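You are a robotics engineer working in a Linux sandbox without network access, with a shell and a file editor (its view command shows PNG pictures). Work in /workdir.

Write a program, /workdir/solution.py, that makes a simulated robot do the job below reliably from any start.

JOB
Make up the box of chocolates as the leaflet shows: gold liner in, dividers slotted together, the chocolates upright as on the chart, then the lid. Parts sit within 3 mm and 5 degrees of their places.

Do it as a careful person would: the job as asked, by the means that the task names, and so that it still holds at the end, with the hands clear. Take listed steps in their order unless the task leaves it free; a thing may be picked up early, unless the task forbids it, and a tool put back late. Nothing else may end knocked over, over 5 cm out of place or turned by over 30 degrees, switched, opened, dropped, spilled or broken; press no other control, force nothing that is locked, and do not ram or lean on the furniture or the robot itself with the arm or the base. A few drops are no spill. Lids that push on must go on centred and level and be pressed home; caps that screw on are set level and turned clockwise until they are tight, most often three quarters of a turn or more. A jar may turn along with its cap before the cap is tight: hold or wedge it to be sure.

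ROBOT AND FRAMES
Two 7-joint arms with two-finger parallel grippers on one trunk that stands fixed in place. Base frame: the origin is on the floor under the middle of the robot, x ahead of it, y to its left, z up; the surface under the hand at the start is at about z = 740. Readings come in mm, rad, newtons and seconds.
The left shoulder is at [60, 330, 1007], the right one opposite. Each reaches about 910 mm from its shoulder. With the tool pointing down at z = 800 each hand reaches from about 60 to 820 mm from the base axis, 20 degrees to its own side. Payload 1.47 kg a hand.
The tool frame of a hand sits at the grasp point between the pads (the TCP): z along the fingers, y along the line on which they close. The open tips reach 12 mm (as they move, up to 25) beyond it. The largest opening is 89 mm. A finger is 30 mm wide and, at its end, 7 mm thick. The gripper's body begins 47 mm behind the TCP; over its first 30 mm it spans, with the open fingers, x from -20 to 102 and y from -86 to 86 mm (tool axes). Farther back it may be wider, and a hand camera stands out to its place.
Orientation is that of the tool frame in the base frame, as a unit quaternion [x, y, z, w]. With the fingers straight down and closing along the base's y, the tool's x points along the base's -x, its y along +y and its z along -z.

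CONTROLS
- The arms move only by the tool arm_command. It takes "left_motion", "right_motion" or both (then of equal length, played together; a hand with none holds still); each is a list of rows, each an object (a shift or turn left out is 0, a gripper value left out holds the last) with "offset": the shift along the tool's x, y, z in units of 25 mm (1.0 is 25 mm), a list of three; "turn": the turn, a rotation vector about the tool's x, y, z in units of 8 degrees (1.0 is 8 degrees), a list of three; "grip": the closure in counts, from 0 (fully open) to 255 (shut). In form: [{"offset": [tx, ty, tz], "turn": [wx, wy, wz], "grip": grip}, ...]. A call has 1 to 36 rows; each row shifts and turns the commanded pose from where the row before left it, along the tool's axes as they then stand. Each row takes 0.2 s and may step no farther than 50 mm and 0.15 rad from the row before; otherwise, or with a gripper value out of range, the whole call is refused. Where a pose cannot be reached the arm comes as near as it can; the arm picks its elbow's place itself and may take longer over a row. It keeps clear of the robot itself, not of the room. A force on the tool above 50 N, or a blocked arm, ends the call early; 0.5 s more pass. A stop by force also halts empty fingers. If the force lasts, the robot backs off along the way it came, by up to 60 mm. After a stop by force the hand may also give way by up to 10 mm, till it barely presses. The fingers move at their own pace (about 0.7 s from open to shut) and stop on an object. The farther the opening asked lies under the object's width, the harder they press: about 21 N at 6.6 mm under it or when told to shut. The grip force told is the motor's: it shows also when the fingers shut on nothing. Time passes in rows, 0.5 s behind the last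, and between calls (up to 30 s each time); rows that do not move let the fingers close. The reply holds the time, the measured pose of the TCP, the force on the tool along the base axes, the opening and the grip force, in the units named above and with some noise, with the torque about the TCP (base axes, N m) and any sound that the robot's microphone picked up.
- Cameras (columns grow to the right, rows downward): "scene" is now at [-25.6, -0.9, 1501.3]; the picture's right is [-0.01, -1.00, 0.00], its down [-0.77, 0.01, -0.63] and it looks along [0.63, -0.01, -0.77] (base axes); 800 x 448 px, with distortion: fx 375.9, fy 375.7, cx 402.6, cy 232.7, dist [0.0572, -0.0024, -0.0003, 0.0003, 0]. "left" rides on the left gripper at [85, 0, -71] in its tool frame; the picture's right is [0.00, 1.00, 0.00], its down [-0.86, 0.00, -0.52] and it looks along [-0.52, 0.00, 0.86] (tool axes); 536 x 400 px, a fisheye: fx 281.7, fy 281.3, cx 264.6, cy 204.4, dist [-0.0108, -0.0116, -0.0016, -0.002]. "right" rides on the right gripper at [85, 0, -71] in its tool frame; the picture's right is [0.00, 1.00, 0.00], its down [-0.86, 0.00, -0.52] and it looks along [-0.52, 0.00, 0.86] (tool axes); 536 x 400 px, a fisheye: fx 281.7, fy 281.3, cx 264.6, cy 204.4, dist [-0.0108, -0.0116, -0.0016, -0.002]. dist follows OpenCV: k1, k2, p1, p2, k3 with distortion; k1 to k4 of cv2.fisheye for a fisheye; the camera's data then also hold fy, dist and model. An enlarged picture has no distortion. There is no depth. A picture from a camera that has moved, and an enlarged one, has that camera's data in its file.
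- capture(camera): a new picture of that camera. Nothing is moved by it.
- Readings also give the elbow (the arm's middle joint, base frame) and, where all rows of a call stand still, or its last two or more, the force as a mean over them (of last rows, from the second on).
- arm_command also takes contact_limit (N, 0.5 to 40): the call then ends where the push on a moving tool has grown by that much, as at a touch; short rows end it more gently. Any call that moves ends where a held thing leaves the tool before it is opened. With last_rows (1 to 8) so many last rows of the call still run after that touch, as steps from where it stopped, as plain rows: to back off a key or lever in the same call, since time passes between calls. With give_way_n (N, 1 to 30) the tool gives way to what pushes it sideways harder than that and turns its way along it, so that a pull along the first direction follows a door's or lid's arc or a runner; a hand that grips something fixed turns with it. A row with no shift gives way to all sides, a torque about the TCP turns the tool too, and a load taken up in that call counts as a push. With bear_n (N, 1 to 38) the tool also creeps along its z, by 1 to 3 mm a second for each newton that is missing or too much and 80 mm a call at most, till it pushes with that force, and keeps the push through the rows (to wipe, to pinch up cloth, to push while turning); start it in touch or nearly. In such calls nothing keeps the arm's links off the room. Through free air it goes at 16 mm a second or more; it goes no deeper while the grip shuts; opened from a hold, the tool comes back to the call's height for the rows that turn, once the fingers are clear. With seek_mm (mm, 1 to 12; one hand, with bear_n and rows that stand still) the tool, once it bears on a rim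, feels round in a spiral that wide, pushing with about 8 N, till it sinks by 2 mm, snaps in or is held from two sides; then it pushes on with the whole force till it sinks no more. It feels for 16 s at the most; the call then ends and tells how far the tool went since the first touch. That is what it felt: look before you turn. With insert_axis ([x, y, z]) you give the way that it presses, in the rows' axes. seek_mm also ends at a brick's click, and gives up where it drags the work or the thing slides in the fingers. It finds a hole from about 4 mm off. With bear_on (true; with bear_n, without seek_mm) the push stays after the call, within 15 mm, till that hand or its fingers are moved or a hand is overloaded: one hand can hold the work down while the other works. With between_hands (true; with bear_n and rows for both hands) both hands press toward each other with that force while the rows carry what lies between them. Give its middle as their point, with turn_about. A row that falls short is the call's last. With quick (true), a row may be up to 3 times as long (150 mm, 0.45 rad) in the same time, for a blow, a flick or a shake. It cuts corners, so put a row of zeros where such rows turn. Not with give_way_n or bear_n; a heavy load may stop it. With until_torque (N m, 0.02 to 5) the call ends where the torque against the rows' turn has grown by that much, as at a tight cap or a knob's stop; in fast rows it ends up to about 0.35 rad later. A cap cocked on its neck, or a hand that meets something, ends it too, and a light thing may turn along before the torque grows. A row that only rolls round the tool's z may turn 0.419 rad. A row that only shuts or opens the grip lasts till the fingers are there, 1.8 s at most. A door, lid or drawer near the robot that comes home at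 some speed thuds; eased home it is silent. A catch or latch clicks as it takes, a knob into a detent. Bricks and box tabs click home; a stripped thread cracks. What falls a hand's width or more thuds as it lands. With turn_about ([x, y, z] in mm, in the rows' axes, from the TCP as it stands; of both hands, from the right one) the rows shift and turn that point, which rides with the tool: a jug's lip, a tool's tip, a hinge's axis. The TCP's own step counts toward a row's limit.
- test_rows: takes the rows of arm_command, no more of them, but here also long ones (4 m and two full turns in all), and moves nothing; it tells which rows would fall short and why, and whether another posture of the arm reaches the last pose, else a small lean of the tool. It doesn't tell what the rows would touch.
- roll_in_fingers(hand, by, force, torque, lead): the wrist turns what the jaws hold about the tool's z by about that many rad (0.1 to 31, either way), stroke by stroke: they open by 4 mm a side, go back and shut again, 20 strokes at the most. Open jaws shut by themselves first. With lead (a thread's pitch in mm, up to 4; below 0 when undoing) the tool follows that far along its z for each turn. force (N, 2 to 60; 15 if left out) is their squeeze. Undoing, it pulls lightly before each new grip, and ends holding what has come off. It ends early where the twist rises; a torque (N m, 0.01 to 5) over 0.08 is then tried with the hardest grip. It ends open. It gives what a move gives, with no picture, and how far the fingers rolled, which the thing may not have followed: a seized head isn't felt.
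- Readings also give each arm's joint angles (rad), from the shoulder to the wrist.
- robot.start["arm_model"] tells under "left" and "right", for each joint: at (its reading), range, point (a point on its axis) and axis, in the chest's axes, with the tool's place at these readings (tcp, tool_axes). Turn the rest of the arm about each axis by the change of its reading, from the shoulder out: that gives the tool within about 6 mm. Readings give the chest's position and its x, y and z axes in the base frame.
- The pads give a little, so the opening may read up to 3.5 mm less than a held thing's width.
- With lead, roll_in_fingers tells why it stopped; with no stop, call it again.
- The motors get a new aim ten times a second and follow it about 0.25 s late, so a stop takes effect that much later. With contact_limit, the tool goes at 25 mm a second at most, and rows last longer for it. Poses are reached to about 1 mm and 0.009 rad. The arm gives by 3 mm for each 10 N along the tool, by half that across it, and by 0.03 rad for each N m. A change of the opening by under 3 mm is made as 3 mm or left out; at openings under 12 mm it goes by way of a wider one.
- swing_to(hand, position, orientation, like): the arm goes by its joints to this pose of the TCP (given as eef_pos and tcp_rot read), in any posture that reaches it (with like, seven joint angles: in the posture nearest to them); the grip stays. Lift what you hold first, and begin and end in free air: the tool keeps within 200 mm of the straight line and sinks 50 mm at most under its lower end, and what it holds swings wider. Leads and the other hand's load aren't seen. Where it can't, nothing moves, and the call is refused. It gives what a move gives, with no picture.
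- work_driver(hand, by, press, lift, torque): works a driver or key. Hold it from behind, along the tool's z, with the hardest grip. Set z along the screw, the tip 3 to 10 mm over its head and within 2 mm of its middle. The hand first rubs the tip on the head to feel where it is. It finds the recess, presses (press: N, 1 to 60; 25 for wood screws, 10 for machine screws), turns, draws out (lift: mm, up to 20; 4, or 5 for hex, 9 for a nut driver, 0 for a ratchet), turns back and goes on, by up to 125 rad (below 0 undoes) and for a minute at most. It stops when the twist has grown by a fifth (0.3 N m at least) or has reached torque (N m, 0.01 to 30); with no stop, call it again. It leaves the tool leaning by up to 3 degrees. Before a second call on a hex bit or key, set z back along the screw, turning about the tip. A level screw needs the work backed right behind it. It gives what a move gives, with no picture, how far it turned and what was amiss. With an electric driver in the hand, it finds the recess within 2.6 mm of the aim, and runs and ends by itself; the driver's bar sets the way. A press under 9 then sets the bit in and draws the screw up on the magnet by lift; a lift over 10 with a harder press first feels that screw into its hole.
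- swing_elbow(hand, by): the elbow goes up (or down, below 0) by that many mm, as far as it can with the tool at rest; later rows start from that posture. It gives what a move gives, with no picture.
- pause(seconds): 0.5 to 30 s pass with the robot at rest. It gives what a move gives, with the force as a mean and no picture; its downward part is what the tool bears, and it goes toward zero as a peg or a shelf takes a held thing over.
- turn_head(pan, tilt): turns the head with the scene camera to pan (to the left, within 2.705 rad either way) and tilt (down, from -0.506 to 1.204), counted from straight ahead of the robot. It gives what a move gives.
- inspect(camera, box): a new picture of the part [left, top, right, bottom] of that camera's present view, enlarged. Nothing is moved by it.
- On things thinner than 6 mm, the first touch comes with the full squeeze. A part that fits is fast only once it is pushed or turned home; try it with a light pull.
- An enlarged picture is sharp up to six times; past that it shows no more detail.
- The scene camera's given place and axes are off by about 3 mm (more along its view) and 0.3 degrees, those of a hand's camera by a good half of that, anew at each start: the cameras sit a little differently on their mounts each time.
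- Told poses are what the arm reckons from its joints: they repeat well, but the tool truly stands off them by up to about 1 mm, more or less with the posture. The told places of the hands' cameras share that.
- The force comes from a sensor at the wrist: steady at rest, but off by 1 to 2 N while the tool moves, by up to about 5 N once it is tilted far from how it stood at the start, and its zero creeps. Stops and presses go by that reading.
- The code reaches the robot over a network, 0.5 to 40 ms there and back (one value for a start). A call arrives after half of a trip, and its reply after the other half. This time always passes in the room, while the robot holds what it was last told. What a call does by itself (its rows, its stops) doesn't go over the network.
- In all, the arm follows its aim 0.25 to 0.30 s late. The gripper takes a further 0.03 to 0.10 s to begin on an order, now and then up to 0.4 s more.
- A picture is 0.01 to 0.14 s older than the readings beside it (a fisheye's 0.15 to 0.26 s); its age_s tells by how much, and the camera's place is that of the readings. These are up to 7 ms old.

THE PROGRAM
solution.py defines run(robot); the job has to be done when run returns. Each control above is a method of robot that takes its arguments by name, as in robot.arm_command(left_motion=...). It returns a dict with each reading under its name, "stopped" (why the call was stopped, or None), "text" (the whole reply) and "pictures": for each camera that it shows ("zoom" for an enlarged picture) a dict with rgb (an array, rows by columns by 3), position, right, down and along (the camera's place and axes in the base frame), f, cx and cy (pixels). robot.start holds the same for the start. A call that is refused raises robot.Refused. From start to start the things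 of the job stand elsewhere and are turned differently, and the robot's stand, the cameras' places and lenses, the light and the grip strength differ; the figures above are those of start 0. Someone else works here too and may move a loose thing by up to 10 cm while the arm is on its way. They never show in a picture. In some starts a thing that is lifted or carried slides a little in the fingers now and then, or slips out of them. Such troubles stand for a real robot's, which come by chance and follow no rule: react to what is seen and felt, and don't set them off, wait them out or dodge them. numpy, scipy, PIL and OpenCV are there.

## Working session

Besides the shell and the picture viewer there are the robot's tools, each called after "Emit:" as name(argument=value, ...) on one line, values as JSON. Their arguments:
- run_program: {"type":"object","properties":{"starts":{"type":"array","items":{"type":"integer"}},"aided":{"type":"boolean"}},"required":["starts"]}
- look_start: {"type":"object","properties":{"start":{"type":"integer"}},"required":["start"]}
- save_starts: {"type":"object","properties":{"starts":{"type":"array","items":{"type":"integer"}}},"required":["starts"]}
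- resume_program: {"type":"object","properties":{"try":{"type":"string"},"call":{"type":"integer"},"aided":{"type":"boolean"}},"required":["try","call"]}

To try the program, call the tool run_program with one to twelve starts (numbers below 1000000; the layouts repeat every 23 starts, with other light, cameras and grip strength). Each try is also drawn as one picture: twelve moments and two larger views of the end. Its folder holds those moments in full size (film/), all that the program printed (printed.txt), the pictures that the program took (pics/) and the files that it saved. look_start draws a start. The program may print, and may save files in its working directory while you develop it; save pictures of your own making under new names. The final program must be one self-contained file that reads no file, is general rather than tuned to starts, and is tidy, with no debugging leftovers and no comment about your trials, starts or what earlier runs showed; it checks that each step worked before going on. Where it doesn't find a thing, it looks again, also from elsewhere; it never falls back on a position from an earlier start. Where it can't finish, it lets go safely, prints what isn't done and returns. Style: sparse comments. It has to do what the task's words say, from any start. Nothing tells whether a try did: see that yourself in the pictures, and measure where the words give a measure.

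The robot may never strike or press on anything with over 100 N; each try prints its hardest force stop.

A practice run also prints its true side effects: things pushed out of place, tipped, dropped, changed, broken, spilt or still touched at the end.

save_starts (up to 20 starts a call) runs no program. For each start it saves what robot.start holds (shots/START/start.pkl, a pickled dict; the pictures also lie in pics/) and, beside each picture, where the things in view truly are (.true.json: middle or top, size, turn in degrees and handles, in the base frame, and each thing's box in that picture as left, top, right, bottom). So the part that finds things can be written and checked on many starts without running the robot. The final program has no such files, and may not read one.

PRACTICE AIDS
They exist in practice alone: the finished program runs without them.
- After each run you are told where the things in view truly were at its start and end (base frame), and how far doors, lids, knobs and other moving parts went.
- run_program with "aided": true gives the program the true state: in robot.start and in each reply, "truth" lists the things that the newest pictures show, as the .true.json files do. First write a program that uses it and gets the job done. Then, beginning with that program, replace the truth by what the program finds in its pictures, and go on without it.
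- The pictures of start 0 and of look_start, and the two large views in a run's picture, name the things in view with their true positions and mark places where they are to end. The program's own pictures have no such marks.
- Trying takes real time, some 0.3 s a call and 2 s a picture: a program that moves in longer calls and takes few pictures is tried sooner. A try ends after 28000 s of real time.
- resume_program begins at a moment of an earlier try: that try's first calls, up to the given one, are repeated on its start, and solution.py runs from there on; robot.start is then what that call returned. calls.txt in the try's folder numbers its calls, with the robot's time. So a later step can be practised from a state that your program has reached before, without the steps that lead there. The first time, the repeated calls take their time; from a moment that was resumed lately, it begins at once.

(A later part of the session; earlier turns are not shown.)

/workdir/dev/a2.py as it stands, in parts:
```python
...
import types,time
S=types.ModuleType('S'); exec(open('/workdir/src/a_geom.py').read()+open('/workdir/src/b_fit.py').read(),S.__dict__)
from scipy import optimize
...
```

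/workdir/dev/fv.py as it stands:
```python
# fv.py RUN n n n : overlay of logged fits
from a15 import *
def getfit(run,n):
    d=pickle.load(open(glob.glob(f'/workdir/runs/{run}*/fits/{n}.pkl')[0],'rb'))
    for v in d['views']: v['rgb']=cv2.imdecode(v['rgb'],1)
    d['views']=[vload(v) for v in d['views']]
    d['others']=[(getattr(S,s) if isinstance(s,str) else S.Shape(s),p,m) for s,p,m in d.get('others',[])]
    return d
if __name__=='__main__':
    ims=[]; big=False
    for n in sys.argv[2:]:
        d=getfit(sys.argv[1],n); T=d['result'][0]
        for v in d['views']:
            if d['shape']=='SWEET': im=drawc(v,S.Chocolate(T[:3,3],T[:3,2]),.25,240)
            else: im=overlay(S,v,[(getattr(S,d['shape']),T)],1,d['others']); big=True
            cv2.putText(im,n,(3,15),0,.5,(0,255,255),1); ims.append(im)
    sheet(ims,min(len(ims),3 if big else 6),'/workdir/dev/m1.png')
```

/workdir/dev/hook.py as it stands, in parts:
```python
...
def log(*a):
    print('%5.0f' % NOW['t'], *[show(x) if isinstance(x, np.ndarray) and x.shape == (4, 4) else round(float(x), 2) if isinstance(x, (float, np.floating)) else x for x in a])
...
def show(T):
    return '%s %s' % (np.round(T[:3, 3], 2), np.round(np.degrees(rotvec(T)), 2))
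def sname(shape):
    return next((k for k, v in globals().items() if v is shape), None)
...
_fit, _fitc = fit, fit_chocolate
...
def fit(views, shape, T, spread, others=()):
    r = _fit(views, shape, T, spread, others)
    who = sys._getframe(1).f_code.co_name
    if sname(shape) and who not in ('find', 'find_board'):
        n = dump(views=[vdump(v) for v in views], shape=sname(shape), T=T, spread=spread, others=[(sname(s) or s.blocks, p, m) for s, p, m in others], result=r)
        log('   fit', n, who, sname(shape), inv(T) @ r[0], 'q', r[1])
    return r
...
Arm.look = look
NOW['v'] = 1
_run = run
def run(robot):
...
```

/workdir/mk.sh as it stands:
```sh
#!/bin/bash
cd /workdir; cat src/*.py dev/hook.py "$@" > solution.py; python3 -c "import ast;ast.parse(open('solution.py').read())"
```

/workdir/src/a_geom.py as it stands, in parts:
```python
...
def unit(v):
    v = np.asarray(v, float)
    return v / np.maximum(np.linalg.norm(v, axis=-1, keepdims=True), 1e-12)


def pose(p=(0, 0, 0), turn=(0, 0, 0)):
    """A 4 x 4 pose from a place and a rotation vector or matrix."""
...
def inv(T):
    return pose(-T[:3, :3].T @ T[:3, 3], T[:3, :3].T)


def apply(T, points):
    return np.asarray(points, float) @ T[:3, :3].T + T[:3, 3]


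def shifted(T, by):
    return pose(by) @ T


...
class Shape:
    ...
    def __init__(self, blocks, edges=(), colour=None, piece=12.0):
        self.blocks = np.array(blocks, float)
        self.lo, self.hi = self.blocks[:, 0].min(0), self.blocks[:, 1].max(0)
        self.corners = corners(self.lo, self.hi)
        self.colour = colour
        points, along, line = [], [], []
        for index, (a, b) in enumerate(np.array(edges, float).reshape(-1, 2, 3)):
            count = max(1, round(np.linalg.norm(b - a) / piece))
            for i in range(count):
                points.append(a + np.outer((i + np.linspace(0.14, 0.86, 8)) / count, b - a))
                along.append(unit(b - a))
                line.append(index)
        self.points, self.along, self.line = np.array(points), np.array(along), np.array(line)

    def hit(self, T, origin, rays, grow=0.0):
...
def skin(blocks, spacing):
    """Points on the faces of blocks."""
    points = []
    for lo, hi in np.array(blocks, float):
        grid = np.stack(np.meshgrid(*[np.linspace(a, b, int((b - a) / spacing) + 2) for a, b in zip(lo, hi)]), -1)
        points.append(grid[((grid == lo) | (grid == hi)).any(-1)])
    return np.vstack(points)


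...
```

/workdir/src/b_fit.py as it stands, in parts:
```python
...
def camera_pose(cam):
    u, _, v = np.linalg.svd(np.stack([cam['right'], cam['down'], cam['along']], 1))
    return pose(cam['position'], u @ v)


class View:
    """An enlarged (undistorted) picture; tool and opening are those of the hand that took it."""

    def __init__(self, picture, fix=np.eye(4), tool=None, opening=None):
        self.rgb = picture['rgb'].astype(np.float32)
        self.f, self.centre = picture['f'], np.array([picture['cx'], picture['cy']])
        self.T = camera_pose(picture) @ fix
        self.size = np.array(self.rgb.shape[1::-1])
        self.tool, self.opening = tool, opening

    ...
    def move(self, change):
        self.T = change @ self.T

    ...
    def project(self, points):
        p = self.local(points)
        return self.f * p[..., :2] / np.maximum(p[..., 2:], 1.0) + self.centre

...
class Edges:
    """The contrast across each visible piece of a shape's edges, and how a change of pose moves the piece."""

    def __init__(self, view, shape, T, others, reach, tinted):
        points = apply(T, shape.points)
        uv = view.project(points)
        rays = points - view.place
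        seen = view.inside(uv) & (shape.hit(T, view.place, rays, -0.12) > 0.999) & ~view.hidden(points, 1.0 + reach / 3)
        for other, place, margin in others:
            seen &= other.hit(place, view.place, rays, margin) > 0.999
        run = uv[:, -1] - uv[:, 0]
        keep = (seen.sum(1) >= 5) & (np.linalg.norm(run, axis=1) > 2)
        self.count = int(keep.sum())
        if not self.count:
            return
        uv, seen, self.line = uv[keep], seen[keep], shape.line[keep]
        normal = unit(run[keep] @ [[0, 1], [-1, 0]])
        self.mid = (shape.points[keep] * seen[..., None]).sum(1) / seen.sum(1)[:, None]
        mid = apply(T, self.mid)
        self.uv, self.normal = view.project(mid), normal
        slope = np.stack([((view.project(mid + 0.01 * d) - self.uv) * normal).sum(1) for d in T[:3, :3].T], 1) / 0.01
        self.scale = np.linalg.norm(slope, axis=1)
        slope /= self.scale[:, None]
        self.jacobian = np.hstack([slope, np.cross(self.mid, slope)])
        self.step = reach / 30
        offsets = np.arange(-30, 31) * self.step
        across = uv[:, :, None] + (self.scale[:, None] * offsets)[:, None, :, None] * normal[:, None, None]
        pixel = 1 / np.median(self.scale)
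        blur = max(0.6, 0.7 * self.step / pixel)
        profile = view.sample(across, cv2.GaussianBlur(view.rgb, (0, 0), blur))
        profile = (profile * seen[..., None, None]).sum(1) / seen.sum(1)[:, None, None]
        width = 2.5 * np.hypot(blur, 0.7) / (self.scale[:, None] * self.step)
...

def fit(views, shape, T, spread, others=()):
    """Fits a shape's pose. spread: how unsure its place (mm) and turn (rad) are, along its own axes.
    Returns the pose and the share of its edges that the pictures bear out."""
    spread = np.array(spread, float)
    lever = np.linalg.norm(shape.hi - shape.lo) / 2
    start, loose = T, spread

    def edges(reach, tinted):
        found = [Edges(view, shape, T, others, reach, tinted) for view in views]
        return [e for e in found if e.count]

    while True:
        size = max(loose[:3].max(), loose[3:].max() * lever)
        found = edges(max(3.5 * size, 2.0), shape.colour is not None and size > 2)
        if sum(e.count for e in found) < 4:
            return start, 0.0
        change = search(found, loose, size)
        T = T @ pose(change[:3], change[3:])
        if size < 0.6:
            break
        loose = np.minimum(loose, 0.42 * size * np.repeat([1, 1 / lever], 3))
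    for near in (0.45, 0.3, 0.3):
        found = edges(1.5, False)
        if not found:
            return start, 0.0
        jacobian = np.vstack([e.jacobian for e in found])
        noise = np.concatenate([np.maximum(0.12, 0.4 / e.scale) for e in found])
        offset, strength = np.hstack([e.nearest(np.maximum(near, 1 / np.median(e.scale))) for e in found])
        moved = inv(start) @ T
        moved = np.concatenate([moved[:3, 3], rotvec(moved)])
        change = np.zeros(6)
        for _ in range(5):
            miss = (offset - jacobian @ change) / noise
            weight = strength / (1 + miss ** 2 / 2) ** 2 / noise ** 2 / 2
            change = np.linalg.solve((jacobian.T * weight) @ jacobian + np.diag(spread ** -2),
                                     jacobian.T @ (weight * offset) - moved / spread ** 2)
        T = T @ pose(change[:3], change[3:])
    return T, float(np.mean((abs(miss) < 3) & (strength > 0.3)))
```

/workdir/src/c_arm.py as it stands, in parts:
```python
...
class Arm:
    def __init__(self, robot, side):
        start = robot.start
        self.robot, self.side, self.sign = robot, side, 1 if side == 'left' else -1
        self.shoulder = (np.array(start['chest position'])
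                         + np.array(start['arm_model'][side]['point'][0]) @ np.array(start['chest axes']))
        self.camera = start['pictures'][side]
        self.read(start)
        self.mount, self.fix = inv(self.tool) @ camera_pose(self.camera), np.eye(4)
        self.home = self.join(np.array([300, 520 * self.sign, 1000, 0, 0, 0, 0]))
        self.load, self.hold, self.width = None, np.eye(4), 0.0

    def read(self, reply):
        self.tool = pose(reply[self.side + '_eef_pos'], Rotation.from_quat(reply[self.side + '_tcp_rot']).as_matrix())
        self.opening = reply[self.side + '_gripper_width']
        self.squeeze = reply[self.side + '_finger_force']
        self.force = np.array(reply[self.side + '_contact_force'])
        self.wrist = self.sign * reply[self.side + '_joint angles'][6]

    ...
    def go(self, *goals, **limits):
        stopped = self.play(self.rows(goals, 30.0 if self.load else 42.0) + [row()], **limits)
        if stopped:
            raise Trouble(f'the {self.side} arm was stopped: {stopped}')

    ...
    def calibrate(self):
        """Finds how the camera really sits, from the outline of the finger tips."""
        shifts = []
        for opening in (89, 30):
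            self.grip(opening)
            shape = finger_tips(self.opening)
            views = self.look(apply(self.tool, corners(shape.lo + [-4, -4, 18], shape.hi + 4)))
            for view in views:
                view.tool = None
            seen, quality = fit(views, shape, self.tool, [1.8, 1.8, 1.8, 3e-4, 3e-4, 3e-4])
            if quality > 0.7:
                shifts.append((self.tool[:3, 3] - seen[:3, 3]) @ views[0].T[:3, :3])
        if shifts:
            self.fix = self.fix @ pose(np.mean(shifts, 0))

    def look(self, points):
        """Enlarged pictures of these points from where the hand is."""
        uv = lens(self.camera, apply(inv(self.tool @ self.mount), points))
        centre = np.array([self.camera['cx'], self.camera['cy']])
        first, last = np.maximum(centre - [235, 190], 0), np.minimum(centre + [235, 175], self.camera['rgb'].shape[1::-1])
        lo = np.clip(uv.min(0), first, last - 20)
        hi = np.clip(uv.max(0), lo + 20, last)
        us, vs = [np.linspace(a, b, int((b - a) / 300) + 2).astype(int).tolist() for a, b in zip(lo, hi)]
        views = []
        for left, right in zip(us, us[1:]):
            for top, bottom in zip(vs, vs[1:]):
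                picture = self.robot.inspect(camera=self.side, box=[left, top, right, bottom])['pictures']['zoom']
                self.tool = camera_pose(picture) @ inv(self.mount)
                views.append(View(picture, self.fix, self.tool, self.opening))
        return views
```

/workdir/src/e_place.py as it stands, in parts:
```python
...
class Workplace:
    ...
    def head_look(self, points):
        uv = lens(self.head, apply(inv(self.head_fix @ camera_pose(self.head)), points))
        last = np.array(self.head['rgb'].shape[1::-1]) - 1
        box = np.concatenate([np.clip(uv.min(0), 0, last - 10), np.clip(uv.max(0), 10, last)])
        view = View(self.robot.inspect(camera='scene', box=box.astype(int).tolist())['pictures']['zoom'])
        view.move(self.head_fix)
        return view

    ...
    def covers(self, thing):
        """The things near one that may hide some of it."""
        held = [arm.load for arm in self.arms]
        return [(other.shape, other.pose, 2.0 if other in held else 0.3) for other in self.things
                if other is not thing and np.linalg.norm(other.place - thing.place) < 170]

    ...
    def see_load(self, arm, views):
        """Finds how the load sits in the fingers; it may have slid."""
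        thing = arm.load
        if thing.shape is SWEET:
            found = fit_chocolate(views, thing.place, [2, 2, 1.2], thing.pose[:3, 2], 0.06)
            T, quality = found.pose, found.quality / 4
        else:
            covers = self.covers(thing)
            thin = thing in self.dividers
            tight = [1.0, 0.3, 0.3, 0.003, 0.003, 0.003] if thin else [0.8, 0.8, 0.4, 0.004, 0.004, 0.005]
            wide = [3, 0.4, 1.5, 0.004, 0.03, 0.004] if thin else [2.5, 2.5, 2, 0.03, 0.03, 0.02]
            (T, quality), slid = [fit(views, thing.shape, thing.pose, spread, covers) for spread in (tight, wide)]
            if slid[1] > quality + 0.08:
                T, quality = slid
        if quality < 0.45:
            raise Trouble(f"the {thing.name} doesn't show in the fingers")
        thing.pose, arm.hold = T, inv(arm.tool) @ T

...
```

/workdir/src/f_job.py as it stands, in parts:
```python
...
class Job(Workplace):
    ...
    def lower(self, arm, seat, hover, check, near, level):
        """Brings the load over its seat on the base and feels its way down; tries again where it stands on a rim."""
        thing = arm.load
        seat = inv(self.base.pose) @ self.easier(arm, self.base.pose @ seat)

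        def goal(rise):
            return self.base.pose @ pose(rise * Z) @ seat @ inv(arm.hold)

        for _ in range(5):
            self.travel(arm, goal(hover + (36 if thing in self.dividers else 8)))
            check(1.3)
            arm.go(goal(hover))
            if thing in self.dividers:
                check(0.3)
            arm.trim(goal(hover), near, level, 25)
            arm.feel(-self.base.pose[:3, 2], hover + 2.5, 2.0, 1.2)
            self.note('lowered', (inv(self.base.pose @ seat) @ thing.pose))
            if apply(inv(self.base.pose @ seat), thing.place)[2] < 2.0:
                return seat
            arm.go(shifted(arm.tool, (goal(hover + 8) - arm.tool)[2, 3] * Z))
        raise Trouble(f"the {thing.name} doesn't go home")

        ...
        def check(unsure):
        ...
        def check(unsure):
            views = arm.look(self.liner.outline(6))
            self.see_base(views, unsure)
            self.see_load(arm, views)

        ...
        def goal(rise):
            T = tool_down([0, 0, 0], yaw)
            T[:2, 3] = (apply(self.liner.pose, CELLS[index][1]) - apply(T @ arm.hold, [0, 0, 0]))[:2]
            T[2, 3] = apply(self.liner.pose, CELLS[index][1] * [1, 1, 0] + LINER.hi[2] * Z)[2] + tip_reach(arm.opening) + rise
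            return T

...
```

View /workdir/dev/m1.png

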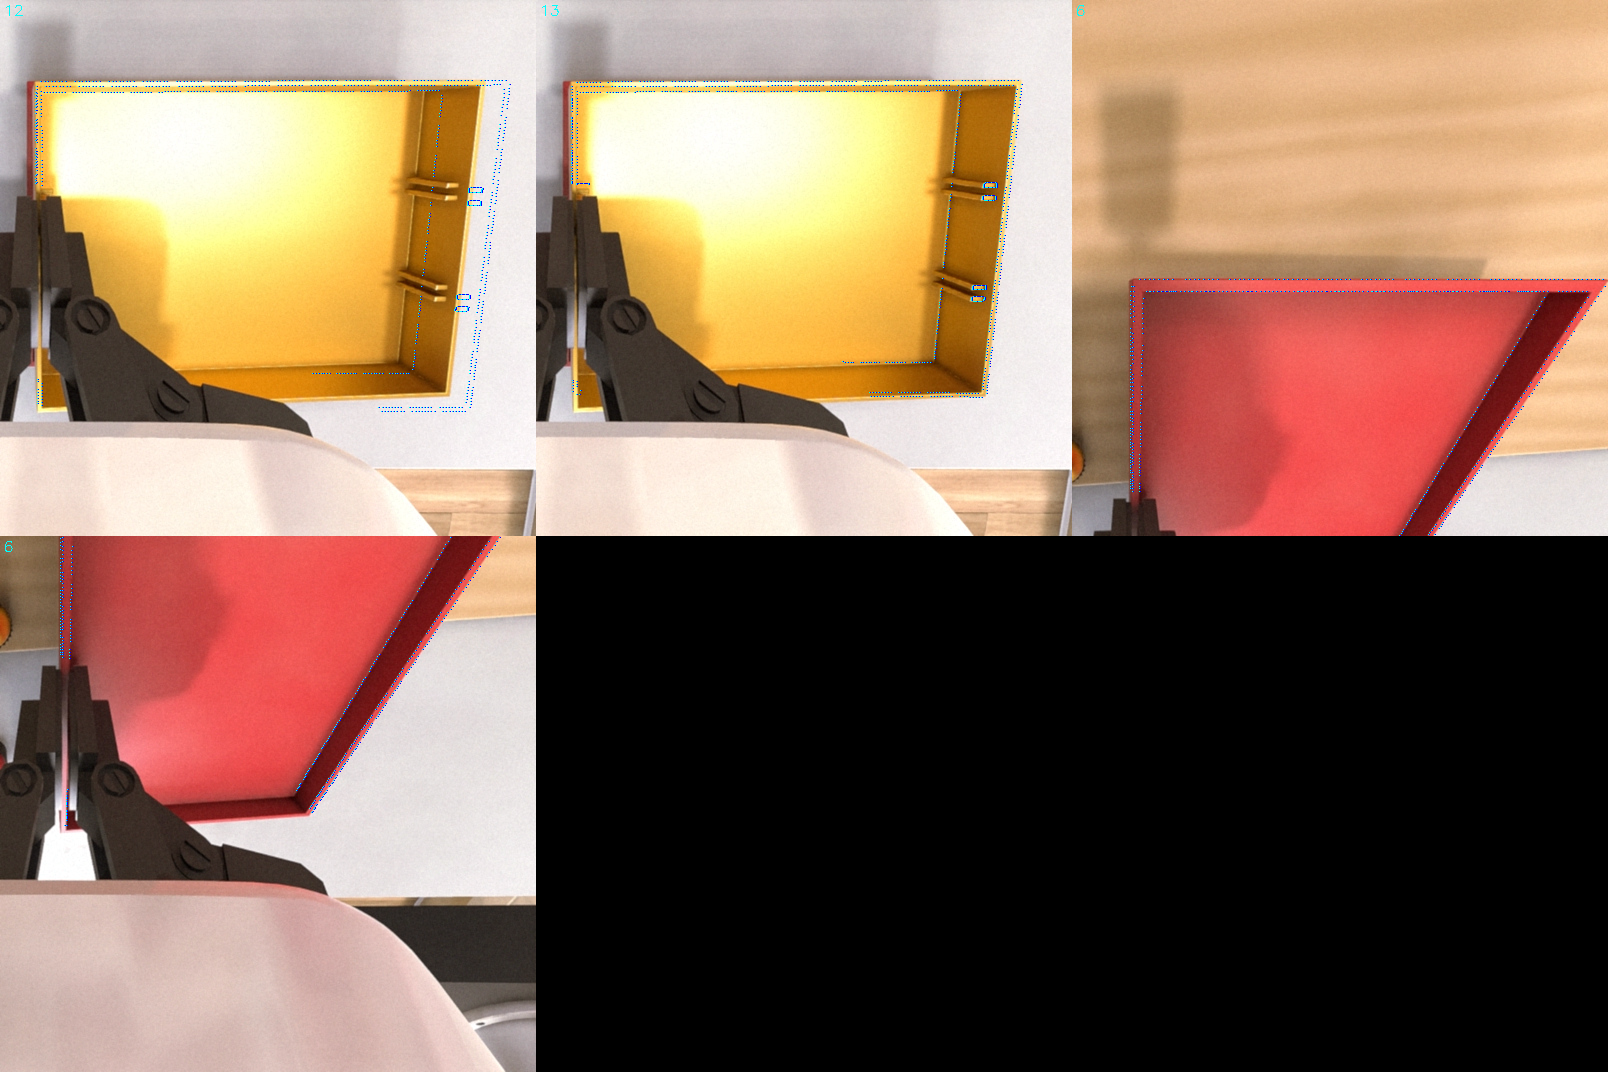

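```bash
cd /workdir; python3 - <<'E'
def sub(p, *pairs):
    s=open(p).read()
    for a,b in pairs:
        assert a in s, (p,a)
        s=s.replace(a,b)
    open(p,'w').write(s)
sub('src/b_fit.py',
('''    def __init__(self, picture, fix=np.eye(4), tool=None, opening=None):''','''    def __init__(self, picture, T, tool=None, opening=None):'''),
('''        self.T = camera_pose(picture) @ fix
        self.size = np.array(self.rgb.shape[1::-1])
        self.tool, self.opening = tool, opening''','''        self.size = np.array(self.rgb.shape[1::-1])
        self.T, self.tool, self.opening = T, tool, opening'''),
('''    def __init__(self, view, shape, T, others, reach, tinted):''','''    def __init__(self, view, shape, T, pivot, others, reach, tinted):'''),
('''        uv, seen, self.line = uv[keep], seen[keep], shape.line[keep]
''','''        uv, seen = uv[keep], seen[keep]
'''),
('''        self.mid = (shape.points[keep] * seen[..., None]).sum(1) / seen.sum(1)[:, None]
        mid = apply(T, self.mid)
        self.uv, self.normal = view.project(mid), normal
        slope = np.stack([((view.project(mid + 0.01 * d) - self.uv) * normal).sum(1) for d in T[:3, :3].T], 1) / 0.01
''','''        mid = (points[keep] * seen[..., None]).sum(1) / seen.sum(1)[:, None]
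        self.uv = view.project(mid)
        slope = np.stack([((view.project(mid + 0.01 * d) - self.uv) * normal).sum(1) for d in pivot[:3, :3].T], 1) / 0.01
'''),
('np.cross(self.mid, slope)','np.cross(apply(inv(pivot), mid), slope)'),
('''def fit(views, shape, T, spread, others=()):
    """Fits a shape's pose. spread: how unsure its place (mm) and turn (rad) are, along its own axes.
    Returns the pose and the share of its edges that the pictures bear out."""
    spread = np.array(spread, float)
    lever = np.linalg.norm(shape.hi - shape.lo) / 2
    start, loose = T, spread

    def edges(reach, tinted):
        found = [Edges(view, shape, T, others, reach, tinted) for view in views]
        return [e for e in found if e.count]

    while True:
        size = max(loose[:3].max(), loose[3:].max() * lever)
''','''def fit(views, shape, start, spread, others=(), pivot=None):
    """Fits a shape's pose. spread: how unsure its place (mm) and turn (rad) are, in its own frame or the pivot's.
    Returns the pose and the share of its edges that the pictures bear out."""
    first = pivot = start if pivot is None else pivot
    offset = inv(pivot) @ start
    loose = spread = np.array(spread, float)
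    levers = np.append(np.ones(3), [np.linalg.norm(np.cross(apply(offset, shape.corners), d), axis=1).max() for d in (X, Y, Z)])

    def edges(reach, tinted):
        found = [Edges(view, shape, pivot @ offset, pivot, others, reach, tinted) for view in views]
        return [e for e in found if e.count]

    while True:
        size = (loose * levers).max()
'''),
('''        T = T @ pose(change[:3], change[3:])
        if size < 0.6:
            break
        loose = np.minimum(loose, 0.42 * size * np.repeat([1, 1 / lever], 3))''','''        pivot = pivot @ pose(change[:3], change[3:])
        if size < 0.6:
            break
        loose = np.minimum(loose, 0.42 * size / levers)'''),
('''        offset, strength = np.hstack''','''        aside, strength = np.hstack'''),
('moved = inv(start) @ T','moved = inv(first) @ pivot'),
('miss = (offset - jacobian','miss = (aside - jacobian'),
('(weight * offset)','(weight * aside)'),
('''        T = T @ pose(change[:3], change[3:])
    return T, float(''','''        pivot = pivot @ pose(change[:3], change[3:])
    return pivot @ offset, float('''))
sub('src/a_geom.py',
('''        points, along, line = [], [], []
        for index, (a, b) in enumerate(np.array(edges, float).reshape(-1, 2, 3)):
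            count = max(1, round(np.linalg.norm(b - a) / piece))
            for i in range(count):
                points.append(a + np.outer((i + np.linspace(0.14, 0.86, 8)) / count, b - a))
                along.append(unit(b - a))
                line.append(index)
        self.points, self.along, self.line = np.array(points), np.array(along), np.array(line)
''','''        points = []
        for a, b in np.array(edges, float).reshape(-1, 2, 3):
            count = max(1, round(np.linalg.norm(b - a) / piece))
            points += [a + np.outer((i + np.linspace(0.14, 0.86, 8)) / count, b - a) for i in range(count)]
        self.points = np.array(points)
'''))
sub('src/c_arm.py',
('''        self.mount, self.fix = inv(self.tool) @ camera_pose(self.camera), np.eye(4)''','''        self.mount = inv(self.tool) @ camera_pose(self.camera)'''),
('''(self.tool[:3, 3] - seen[:3, 3]) @ views[0].T[:3, :3])''','''(self.tool[:3, 3] - seen[:3, 3]) @ self.tool[:3, :3])'''),
('''self.fix = self.fix @ pose(np.mean(shifts, 0))''','''self.mount = shifted(self.mount, np.mean(shifts, 0))'''),
('''                self.tool = camera_pose(picture) @ inv(self.mount)
                views.append(View(picture, self.fix, self.tool, self.opening))''','''                views.append(View(picture, self.tool @ self.mount, self.tool, self.opening))'''))
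sub('src/e_place.py',
('''        view = View(self.robot.inspect(camera='scene', box=box.astype(int).tolist())['pictures']['zoom'])
        view.move(self.head_fix)
        return view''','''        picture = self.robot.inspect(camera='scene', box=box.astype(int).tolist())['pictures']['zoom']
        return View(picture, self.head_fix @ camera_pose(picture))'''),
('''            covers = self.covers(thing)
            thin = thing in self.dividers
            tight = [1.0, 0.3, 0.3, 0.003, 0.003, 0.003] if thin else [0.8, 0.8, 0.4, 0.004, 0.004, 0.005]
            wide = [3, 0.4, 1.5, 0.004, 0.03, 0.004] if thin else [2.5, 2.5, 2, 0.03, 0.03, 0.02]
            (T, quality), slid = [fit(views, thing.shape, thing.pose, spread, covers) for spread in (tight, wide)]
            if slid[1] > quality + 0.08:
                T, quality = slid
''','''            spread = [1.5, 0.15, 0.5, 0.002, 0.004, 0.002] if thing in self.dividers else [1.5, 0.4, 1.0, 0.04, 0.02, 0.008]
            T, quality = fit(views, thing.shape, thing.pose, spread, self.covers(thing), arm.tool @ pose(20 * Z))
'''))
sub('src/f_job.py',
('''            arm.go(goal(hover))
            if thing in self.dividers:
                check(0.3)
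''','''            arm.go(goal(hover))
            check(0.3)
'''),
('hover + 2.5, 2.0, 1.2)','hover + 6, 2.0, 1.2)'))
sub('dev/hook.py',
('''def fit(views, shape, T, spread, others=()):
    r = _fit(views, shape, T, spread, others)''','''def fit(views, shape, T, spread, others=(), pivot=None):
    r = _fit(views, shape, T, spread, others, pivot)'''),
("spread=spread, others=[","spread=spread, pivot=pivot, others=["),
("log('   fit', n, who, sname(shape), inv(T) @ r[0], 'q', r[1])","log('   fit', n, who, sname(shape), inv(T) @ r[0] if pivot is None else inv(pivot) @ r[0] @ inv(T) @ pivot, 'q', r[1])"),
("NOW['v'] = 1\n",""))
E
cd dev; cat > f5.py <<'E'
from fv import *
for run,n in (('022_start101',5),('022_start101',12),('022_start102',5),('022_start102',12),('022_start103',5),('022_start103',12),('021',5),('021',12)):
    d=getfit(run,n); P=d['views'][0].tool@S.pose(20*S.Z); T0=d['T']
    for k in range(3):
        T,q=S.fit(d['views'],getattr(S,d['shape']),T0,[1.5,.4,1,.04,.02,.008],d['others'],P)
        print(run,n,d['shape'],show(S.inv(P)@T@S.inv(T0)@P),round(q,2))
E
python3 f5.py
```

```text
022_start101 5 BOX [-0.53  0.4   0.61] [ 4.36 -0.25  0.18] 0.85
022_start101 5 BOX [-0.53  0.4   0.71] [ 4.33 -0.24  0.18] 0.87
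022_start101 5 BOX [-0.56  0.38  0.91] [ 4.23 -0.24  0.15] 0.85
022_start101 12 LINER [-0.75  0.41  0.55] [1.95 0.02 0.5 ] 0.94
022_start101 12 LINER [-0.82  0.32  0.65] [1.9  0.03 0.46] 0.97
022_start101 12 LINER [-0.86  0.17  0.72] [1.85 0.03 0.43] 0.94
022_start102 5 BOX [-0.17  0.39 -0.36] [-1.86 -0.16 -0.24] 0.99
022_start102 5 BOX [-0.15  0.42 -0.2 ] [-1.78 -0.22 -0.31] 0.97
022_start102 5 BOX [-0.11  0.49 -0.27] [-1.8  -0.27 -0.38] 0.97
022_start102 12 LINER [ 0.23 -0.53 -1.16] [-1.17  0.66  0.16] 0.96
022_start102 12 LINER [ 0.18  0.49 -0.96] [-0.93  0.95  0.23] 0.96
022_start102 12 LINER [ 0.21 -0.53 -1.03] [-1.13  0.69  0.16] 0.97
022_start103 5 BOX [ 0.28  0.89 -0.21] [1.26 0.12 0.06] 0.92
022_start103 5 BOX [ 0.28  0.87 -0.13] [1.22 0.1  0.07] 0.91
022_start103 5 BOX [ 0.26  0.86 -0.23] [1.26 0.12 0.05] 0.93
022_start103 12 LINER [-0.88 -0.97  1.1 ] [ 1.02  0.07 -0.03] 1.0
022_start103 12 LINER [-0.87 -0.99  1.07] [ 1.03  0.06 -0.02] 0.99
022_start103 12 LINER [-0.92 -0.89  1.14] [ 1.03  0.11 -0.08] 0.98
021 5 BOX [-0.18  0.91  0.39] [-3.11 -0.14  0.01] 0.94
021 5 BOX [-0.13  0.94  0.56] [-3.03 -0.19 -0.02] 0.96
021 5 BOX [-0.18  0.92  0.43] [-3.09 -0.15  0.02] 0.93
021 12 LINER [-1.48  0.61  0.9 ] [ 1.33 -0.29  0.21] 0.99
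021 12 LINER [-1.41  0.75  0.87] [ 1.36 -0.33  0.26] 0.97
021 12 LINER [-1.43  0.8   0.9 ] [ 1.36 -0.32  0.26] 0.97
```

```bash
cd /workdir; sed -i 's/view.move(self.head_fix)/view.move(self.head_fix)/' src/e_place.py; ./mk.sh; cat > dev/lg.sh <<'E'
#!/bin/bash
# lg.sh RUNDIR-prefix [from-pattern] : log without fits
for d in /workdir/runs/$1*; do echo "== $d"; sed -n "/${2:-.}/,\$p" $d/log.txt | grep -v "^ *File\|^    [ ~^]*$\|${3:-fit #}" | sed 's/stopped in row \([0-9]*\) ([a-z]* hand): the force on the tool changed by as much as was asked; the commanded[^[]*/touch \1 /' | cut -c1-170; done
E
chmod +x dev/lg.sh
```

```text
(no output)
```

Emit:
run_program(starts=[101,102,103])

```text
start 101: the program ran to its end; ended at 257 s after 180 calls; force stops 0; side effects: none; picture: runs/024_start101/film.png
truly, at the start (base frame, mm): red box bottom middle [570.0, 50.0, 754.0], turned -6.0 degrees; gold liner middle [837.0, 230.0, 758.0], turned -90.0 degrees; long divider middle [720.0, -280.0, 762.0], turned -90.0 degrees; long divider middle [750.0, -280.0, 762.0], turned -90.0 degrees; short divider middle [630.0, -280.0, 762.0], turned -90.0 degrees; short divider middle [660.0, -280.0, 762.0], turned -90.0 degrees; short divider middle [690.0, -280.0, 762.0], turned -90.0 degrees; raspberry chocolate middle [499.0, 174.0, 750.0], turned 54.0 degrees; white chocolate middle [602.0, 313.0, 758.0], turned 10.0 degrees; green tea chocolate middle [601.0, 206.0, 758.0], turned 18.0 degrees; dark chocolate middle [660.0, 375.0, 758.0], turned -90.0 degrees; gold foil chocolate middle [597.0, 153.0, 758.0], turned 91.0 degrees; strawberry chocolate middle [504.0, 274.0, 750.0], turned -36.0 degrees; strawberry chocolate middle [717.0, 334.0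, 758.0], turned 164.0 degrees; gold foil chocolate middle [895.0, -80.0, 760.0], turned 170.0 degrees; dark chocolate middle [845.0, 373.0, 758.0], turned 126.0 degrees
truly, at the end (base frame, mm): red box bottom middle [453.0, -1.0, 746.0], turned -90.0 degrees; gold liner middle [454.0, -1.0, 753.0], turned -90.0 degrees; long divider middle [475.0, 0.0, 755.0], turned -90.0 degrees; long divider middle [433.0, -1.0, 755.0], turned -90.0 degrees; short divider middle [454.0, -1.0, 755.0], turned -180.0 degrees; short divider middle [671.0, -280.0, 761.0], turned -91.0 degrees; short divider middle [689.0, -280.0, 762.0], turned -91.0 degrees; raspberry chocolate middle [499.0, 174.0, 750.0], turned 54.0 degrees; white chocolate middle [602.0, 313.0, 758.0], turned 10.0 degrees; green tea chocolate middle [601.0, 206.0, 758.0], turned 18.0 degrees; dark chocolate middle [660.0, 375.0, 758.0], turned -90.0 degrees; gold foil chocolate middle [597.0, 153.0, 758.0], turned 91.0 degrees; strawberry chocolate middle [504.0, 274.0, 750.0], turned -36.0 degrees; strawberry chocolate middle [717.0, 334.0, 758.0], turned 164.0 degrees; gold foil chocolate middle [895.0, -80.0, 760.0], turned 170.0 degrees; dark chocolate middle [845.0, 373.0, 758.0], turned 126.0 degrees

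start 102: the program ran to its end; ended at 213 s after 169 calls; force stops 0; side effects: cb long is still touched; picture: runs/024_start102/film.png
truly, at the start (base frame, mm): red box bottom middle [565.0, 18.0, 754.0], turned 28.0 degrees; gold liner middle [806.0, 326.0, 758.0], turned 6.0 degrees; long divider middle [620.0, -230.0, 762.0], turned -90.0 degrees; long divider middle [650.0, -230.0, 762.0], turned -90.0 degrees; short divider middle [530.0, -230.0, 762.0], turned -90.0 degrees; short divider middle [560.0, -230.0, 762.0], turned -90.0 degrees; short divider middle [590.0, -230.0, 762.0], turned -90.0 degrees; raspberry chocolate middle [519.0, 206.0, 758.0], turned -64.0 degrees; white chocolate middle [337.0, 321.0, 750.0], turned -169.0 degrees; green tea chocolate middle [486.0, 150.0, 758.0], turned -2.0 degrees; dark chocolate middle [560.0, 425.0, 758.0], turned -90.0 degrees; gold foil chocolate middle [367.0, 104.0, 750.0], turned -160.0 degrees; strawberry chocolate middle [622.0, 329.0, 758.0], turned -112.0 degrees; strawberry chocolate middle [509.0, 316.0, 758.0], turned -147.0 degrees; gold foil chocolate middle [721.0, 158.0, 758.0], turned -96.0 degrees; dark chocolate middle [665.0, 393.0, 758.0], turned 175.0 degrees
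truly, at the end (base frame, mm): red box bottom middle [566.0, 0.0, 754.0], turned 90.0 degrees; gold liner middle [566.0, -1.0, 761.0], turned 90.0 degrees; long divider middle [587.0, -1.0, 763.0], turned -90.0 degrees; long divider middle [545.0, 1.0, 791.0], turned -90.0 degrees; short divider middle [530.0, -230.0, 762.0], turned -90.0 degrees; short divider middle [560.0, -230.0, 762.0], turned -90.0 degrees; short divider middle [590.0, -230.0, 762.0], turned -90.0 degrees; raspberry chocolate middle [519.0, 206.0, 758.0], turned -64.0 degrees; white chocolate middle [337.0, 321.0, 750.0], turned -169.0 degrees; green tea chocolate middle [486.0, 150.0, 758.0], turned -2.0 degrees; dark chocolate middle [560.0, 425.0, 758.0], turned -90.0 degrees; gold foil chocolate middle [367.0, 104.0, 750.0], turned -160.0 degrees; strawberry chocolate middle [622.0, 329.0, 758.0], turned -112.0 degrees; strawberry chocolate middle [509.0, 316.0, 758.0], turned -147.0 degrees; gold foil chocolate middle [721.0, 158.0, 758.0], turned -96.0 degrees; dark chocolate middle [665.0, 393.0, 758.0], turned 175.0 degrees

start 103: the program ran to its end; ended at 566 s after 413 calls; force stops 0; side effects: cb brown is still touched; picture: runs/024_start103/film.png
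truly, at the start (base frame, mm): red box bottom middle [640.0, 63.0, 755.0], turned -104.0 degrees; gold liner middle [787.0, 330.0, 758.0], turned -90.0 degrees; long divider middle [670.0, -180.0, 762.0], turned -90.0 degrees; long divider middle [700.0, -180.0, 762.0], turned -90.0 degrees; short divider middle [580.0, -180.0, 762.0], turned -90.0 degrees; short divider middle [610.0, -180.0, 762.0], turned -90.0 degrees; short divider middle [640.0, -180.0, 762.0], turned -90.0 degrees; raspberry chocolate middle [610.0, 263.0, 758.0], turned -90.0 degrees; white chocolate middle [558.0, 352.0, 758.0], turned 139.0 degrees; green tea chocolate middle [434.0, 180.0, 750.0], turned -90.0 degrees; dark chocolate middle [580.0, 496.0, 758.0], turned -30.0 degrees; gold foil chocolate middle [469.0, 124.0, 750.0], turned 166.0 degrees; strawberry chocolate middle [609.0, 417.0, 758.0], turned -156.0 degrees; strawberry chocolate middle [610.0, 350.0, 758.0], turned -122.0 degrees; gold foil chocolate middle [806.0, 141.0, 760.0], turned 106.0 degrees; dark chocolate middle [780.0, 494.0, 758.0], turned 89.0 degrees
truly, at the end (base frame, mm): red box bottom middle [434.0, -6.0, 746.0], turned -90.0 degrees; gold liner middle [434.0, -6.0, 753.0], turned -90.0 degrees; long divider middle [455.0, -6.0, 755.0], turned -90.0 degrees; long divider middle [413.0, -6.0, 755.0], turned -90.0 degrees; short divider middle [435.0, -6.0, 755.0], turned -180.0 degrees; short divider middle [435.0, -48.0, 755.0], turned -180.0 degrees; short divider middle [434.0, 36.0, 755.0], turned -180.0 degrees; raspberry chocolate middle [477.0, 58.0, 756.0], turned -116.0 degrees; white chocolate middle [477.0, 15.0, 756.0], turned 102.0 degrees; green tea chocolate middle [394.0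, 14.0, 756.0], turned -118.0 degrees; dark chocolate middle [392.0, 62.0, 789.0], turned -84.0 degrees; gold foil chocolate middle [435.0, 58.0, 756.0], turned 169.0 degrees; strawberry chocolate middle [435.0, -27.0, 756.0], turned 156.0 degrees; strawberry chocolate middle [436.0, 15.0, 756.0], turned -167.0 degrees; gold foil chocolate middle [435.0, -68.0, 756.0], turned 77.0 degrees; green tea chocolate middle [477.0, -27.0, 756.0], turned 50.0 degrees
```

```bash
cd /workdir; dev/lg.sh 024_start103 fit_liner; tail -22 runs/024_start103/log.txt | grep 'fit #' | cut -c1-150
```

```text
== /workdir/runs/024_start103
   58 fit_liner
   90   picked left w 2.0 N 24.2 split [-0.   -0.    0.   -1.57] stretch 588 turn None
   96   base now [-0.01 -0.1   0.  ] [ 0.04 -0.   -0.11] 0.89
   97   base now [-0.   -0.14  0.  ] [ 0.04 -0.   -0.15] 0.85
  104    stop left touch 14 [371.4  -8.1 782.2] F [ 0.  -0.2  0.1] w 2.0
  104   lowered [-0.51 -0.4   0.04] [ 0.06  0.05 -0.05]
  106 fit_divider long divider [ 669.21 -180.77  752.89]
  126   picked right w 2.0 N 24.5 split [ 0.    0.   -0.    1.33] stretch 552 turn None
  138    trim True 7s [ 0.12 -0.24  0.17] [-0.14  5.35 -0.98]
  142    stop right touch 19 [455.5  -5.6 781.1] F [-0.2  0.6  0. ] w 2.0
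  142   lowered [-0.46  0.92  0.43] [0.31 0.01 0.06]
  144 fit_divider long divider [ 699.21 -180.77  752.89]
  157   picked right w 2.0 N 24.5 split [ 0.    0.01 -0.    1.34] stretch 584 turn None
  167    stop right touch 19 [413.3  -6.7 782.6] F [ 0.1  0.6 -0.1] w 2.0
  167   lowered [-0.18  0.33  0.98] [-0.02  0.01 -0.04]
  170 fit_divider short divider [ 579.21 -180.77  752.89]
  182   picked right w 2.0 N 24.5 split [ 0.    0.   -0.    1.28] stretch 465 turn None
  194    stop right touch 20 [434.4  -6.  782. ] F [-0.1  0.7  0.1] w 2.0
  194   lowered [-0.31  0.44  0.59] [-0.21 -0.2   0.13]
  196 fit_divider short divider [ 609.21 -180.77  752.89]
  210   picked right w 2.0 N 24.2 split [-0.    0.01  0.    1.29] stretch 496 turn None
  220    stop right touch 19 [433.6 -47.4 783. ] F [0.1 0.3 0.3] w 2.0
  220   lowered [-0.79 -0.28  1.23] [0.26 0.2  0.06]
  222 fit_divider short divider [ 639.21 -180.77  752.89]
  236   picked right w 2.0 N 24.1 split [-0.    0.01  0.    1.3 ] stretch 525 turn None
  250    stop right touch 19 [432.1  35.9 782.6] F [-0.1  0.5  0.3] w 2.0
  250   lowered [-0.02  0.1   1.19] [-0.01  0.03 -0.23]
  252 pack_chocolate chocolate [468.51 123.72 750.76]
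  264   picked right w 26.5 N 9.9 split [ 0.   -0.    0.   -0.05] stretch 535 turn None
  270   release [-0.22 -0.21  8.55] [ -2.55   4.91 -90.12]
  272   landed [ 1.19 -1.05 -0.01] [ -0.74  -0.15 -90.16] gold foil 3.18
  272 pack_chocolate chocolate [433.41 179.86 750.53]
  290   picked left w 26.5 N 9.9 split [ 0.   -0.    0.    0.12] stretch 327 turn None
  297   release [-0.48 -0.2   8.67] [  0.18  -2.86 -89.62]
  300   landed [-0.9  -1.14 -0.01] [ -0.05  -0.54 -90.26] green tea 5.06
  300 pack_chocolate chocolate [612.97 204.85 758.48]
  312   picked left w 26.9 N 9.4 split [ 0.   -0.    0.   -0.04] stretch 491 turn None
  318   release [ 0.15 -0.17 10.38] [ -0.05  -2.21 -90.57]
  320   landed [-0.52 -0.84 -0.01] [ -0.17  -0.39 -90.22] green tea 4.87
  320 pack_chocolate chocolate [609.83 262.88 758.54]
  332   picked left w 26.9 N 10.4 split [ 0.   -0.    0.    0.12] stretch 479 turn None
  338   release [ 0.62  0.38 10.25] [  2.16   1.67 -90.39]
  341   landed [-0.06 -1.32 -0.01] [ -0.27   0.56 -90.39] raspberry 3.25
  341 pack_chocolate chocolate [557.6  351.92 758.43]
  353   picked left w 26.9 N 9.7 split [ 0.   -0.    0.   -0.04] stretch 423 turn None
  366    trim True 7s [ 0.26  0.14 -0.03] [-0.68 -1.88  3.18]
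  368   release [ 0.09  0.11 11.09] [  1.86  -1.34 -90.82]
  370   landed [-0.62 -0.49  0.  ] [ -0.1    0.1  -90.33] white 5.38
  370 pack_chocolate chocolate [609.69 349.89 758.97]
  382   picked left w 26.5 N 10.5 split [ 0.   -0.    0.   -0.04] stretch 475 turn None
  390   release [ 0.76 -0.18  9.33] [  2.65  -0.7  -90.35]
  393   landed [ 0.4  -1.25  0.01] [ -0.12   0.28 -90.37] strawberry 3.05
  393 pack_chocolate chocolate [807.4  140.54 760.35]
  405   picked left w 26.5 N 10.4 split [-0.11 -0.41  0.   -0.01] stretch 599 turn 0.0
  405 set_aside
  413 pack_chocolate chocolate [620.05  18.17 758.44]
  426   picked left w 26.5 N 8.1 split [ 0.   -0.    0.   -0.02] stretch 567 turn None
  432   release [0.39 0.23 9.63] [  2.03  -0.65 -90.31]
  435   landed [0.39 0.4  0.  ] [ -0.19   0.58 -90.32] gold foil 3.35
  435 pack_chocolate chocolate [831.97 205.82 758.52]
  448   picked left w 26.5 N 10.5 split [-0.11 -0.41  0.   -0.1 ] stretch 612 turn 0.0
  448 set_aside
  456 pack_chocolate chocolate [596.49  53.11 758.44]
  467   picked left w 26.5 N 10.0 split [ 0.   -0.    0.   -0.05] stretch 528 turn None
  474   release [-0.32 -0.61  8.62] [ -0.22  -1.85 -90.32]
  476   landed [-0.88 -0.66 -0.01] [  0.09  -0.56 -90.33] raspberry 3.27
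  476 pack_chocolate chocolate [554.09 430.17 758.13]
  492   picked left w 26.5 N 9.5 split [ 0.   -0.    0.    0.06] stretch 428 turn None
  502   release [ 0.05 -0.26 10.09] [  1.98  -1.22 -90.93]
  504   landed [-0.45 -0.59  0.01] [  0.01  -0.31 -90.33] white 5.4
  504 pack_chocolate chocolate [609.03 417.08 758.5 ]
  518   picked left w 26.5 N 8.2 split [ 0.  -0.   0.   0.1] stretch 480 turn None
  526   release [-0.39  0.03  9.51] [  2.25  -2.66 -90.59]
  529   landed [-1.21 -0.46 -0.  ] [ -0.11  -0.42 -90.46] strawberry 2.85
  529 pack_chocolate chocolate [577.87 494.43 757.91]
  545   picked left w 26.9 N 11.5 split [ 0.   -0.    0.   -0.05] stretch 470 turn 0.0
  545 set_aside
  552 pack_chocolate chocolate [410.12 228.01 750.5 ]
  563   picked left w 26.9 N 9.9 split [ 0.   -0.    0.    0.02] stretch 289 turn None
Traceback (most recent call last):
<run_path>.Trouble: the box is not where it was
  566 end, real 384 s
  555    fit #107 locate dark [409.98 227.6  750.5 ] [-1.11  0.14 -0.  ] tilt 0 q 4.85
  566    fit #108 see_base LINER [ 0.35 -0.03 -0.99] [ 0.01 -0.03  0.11] q 0.52
```

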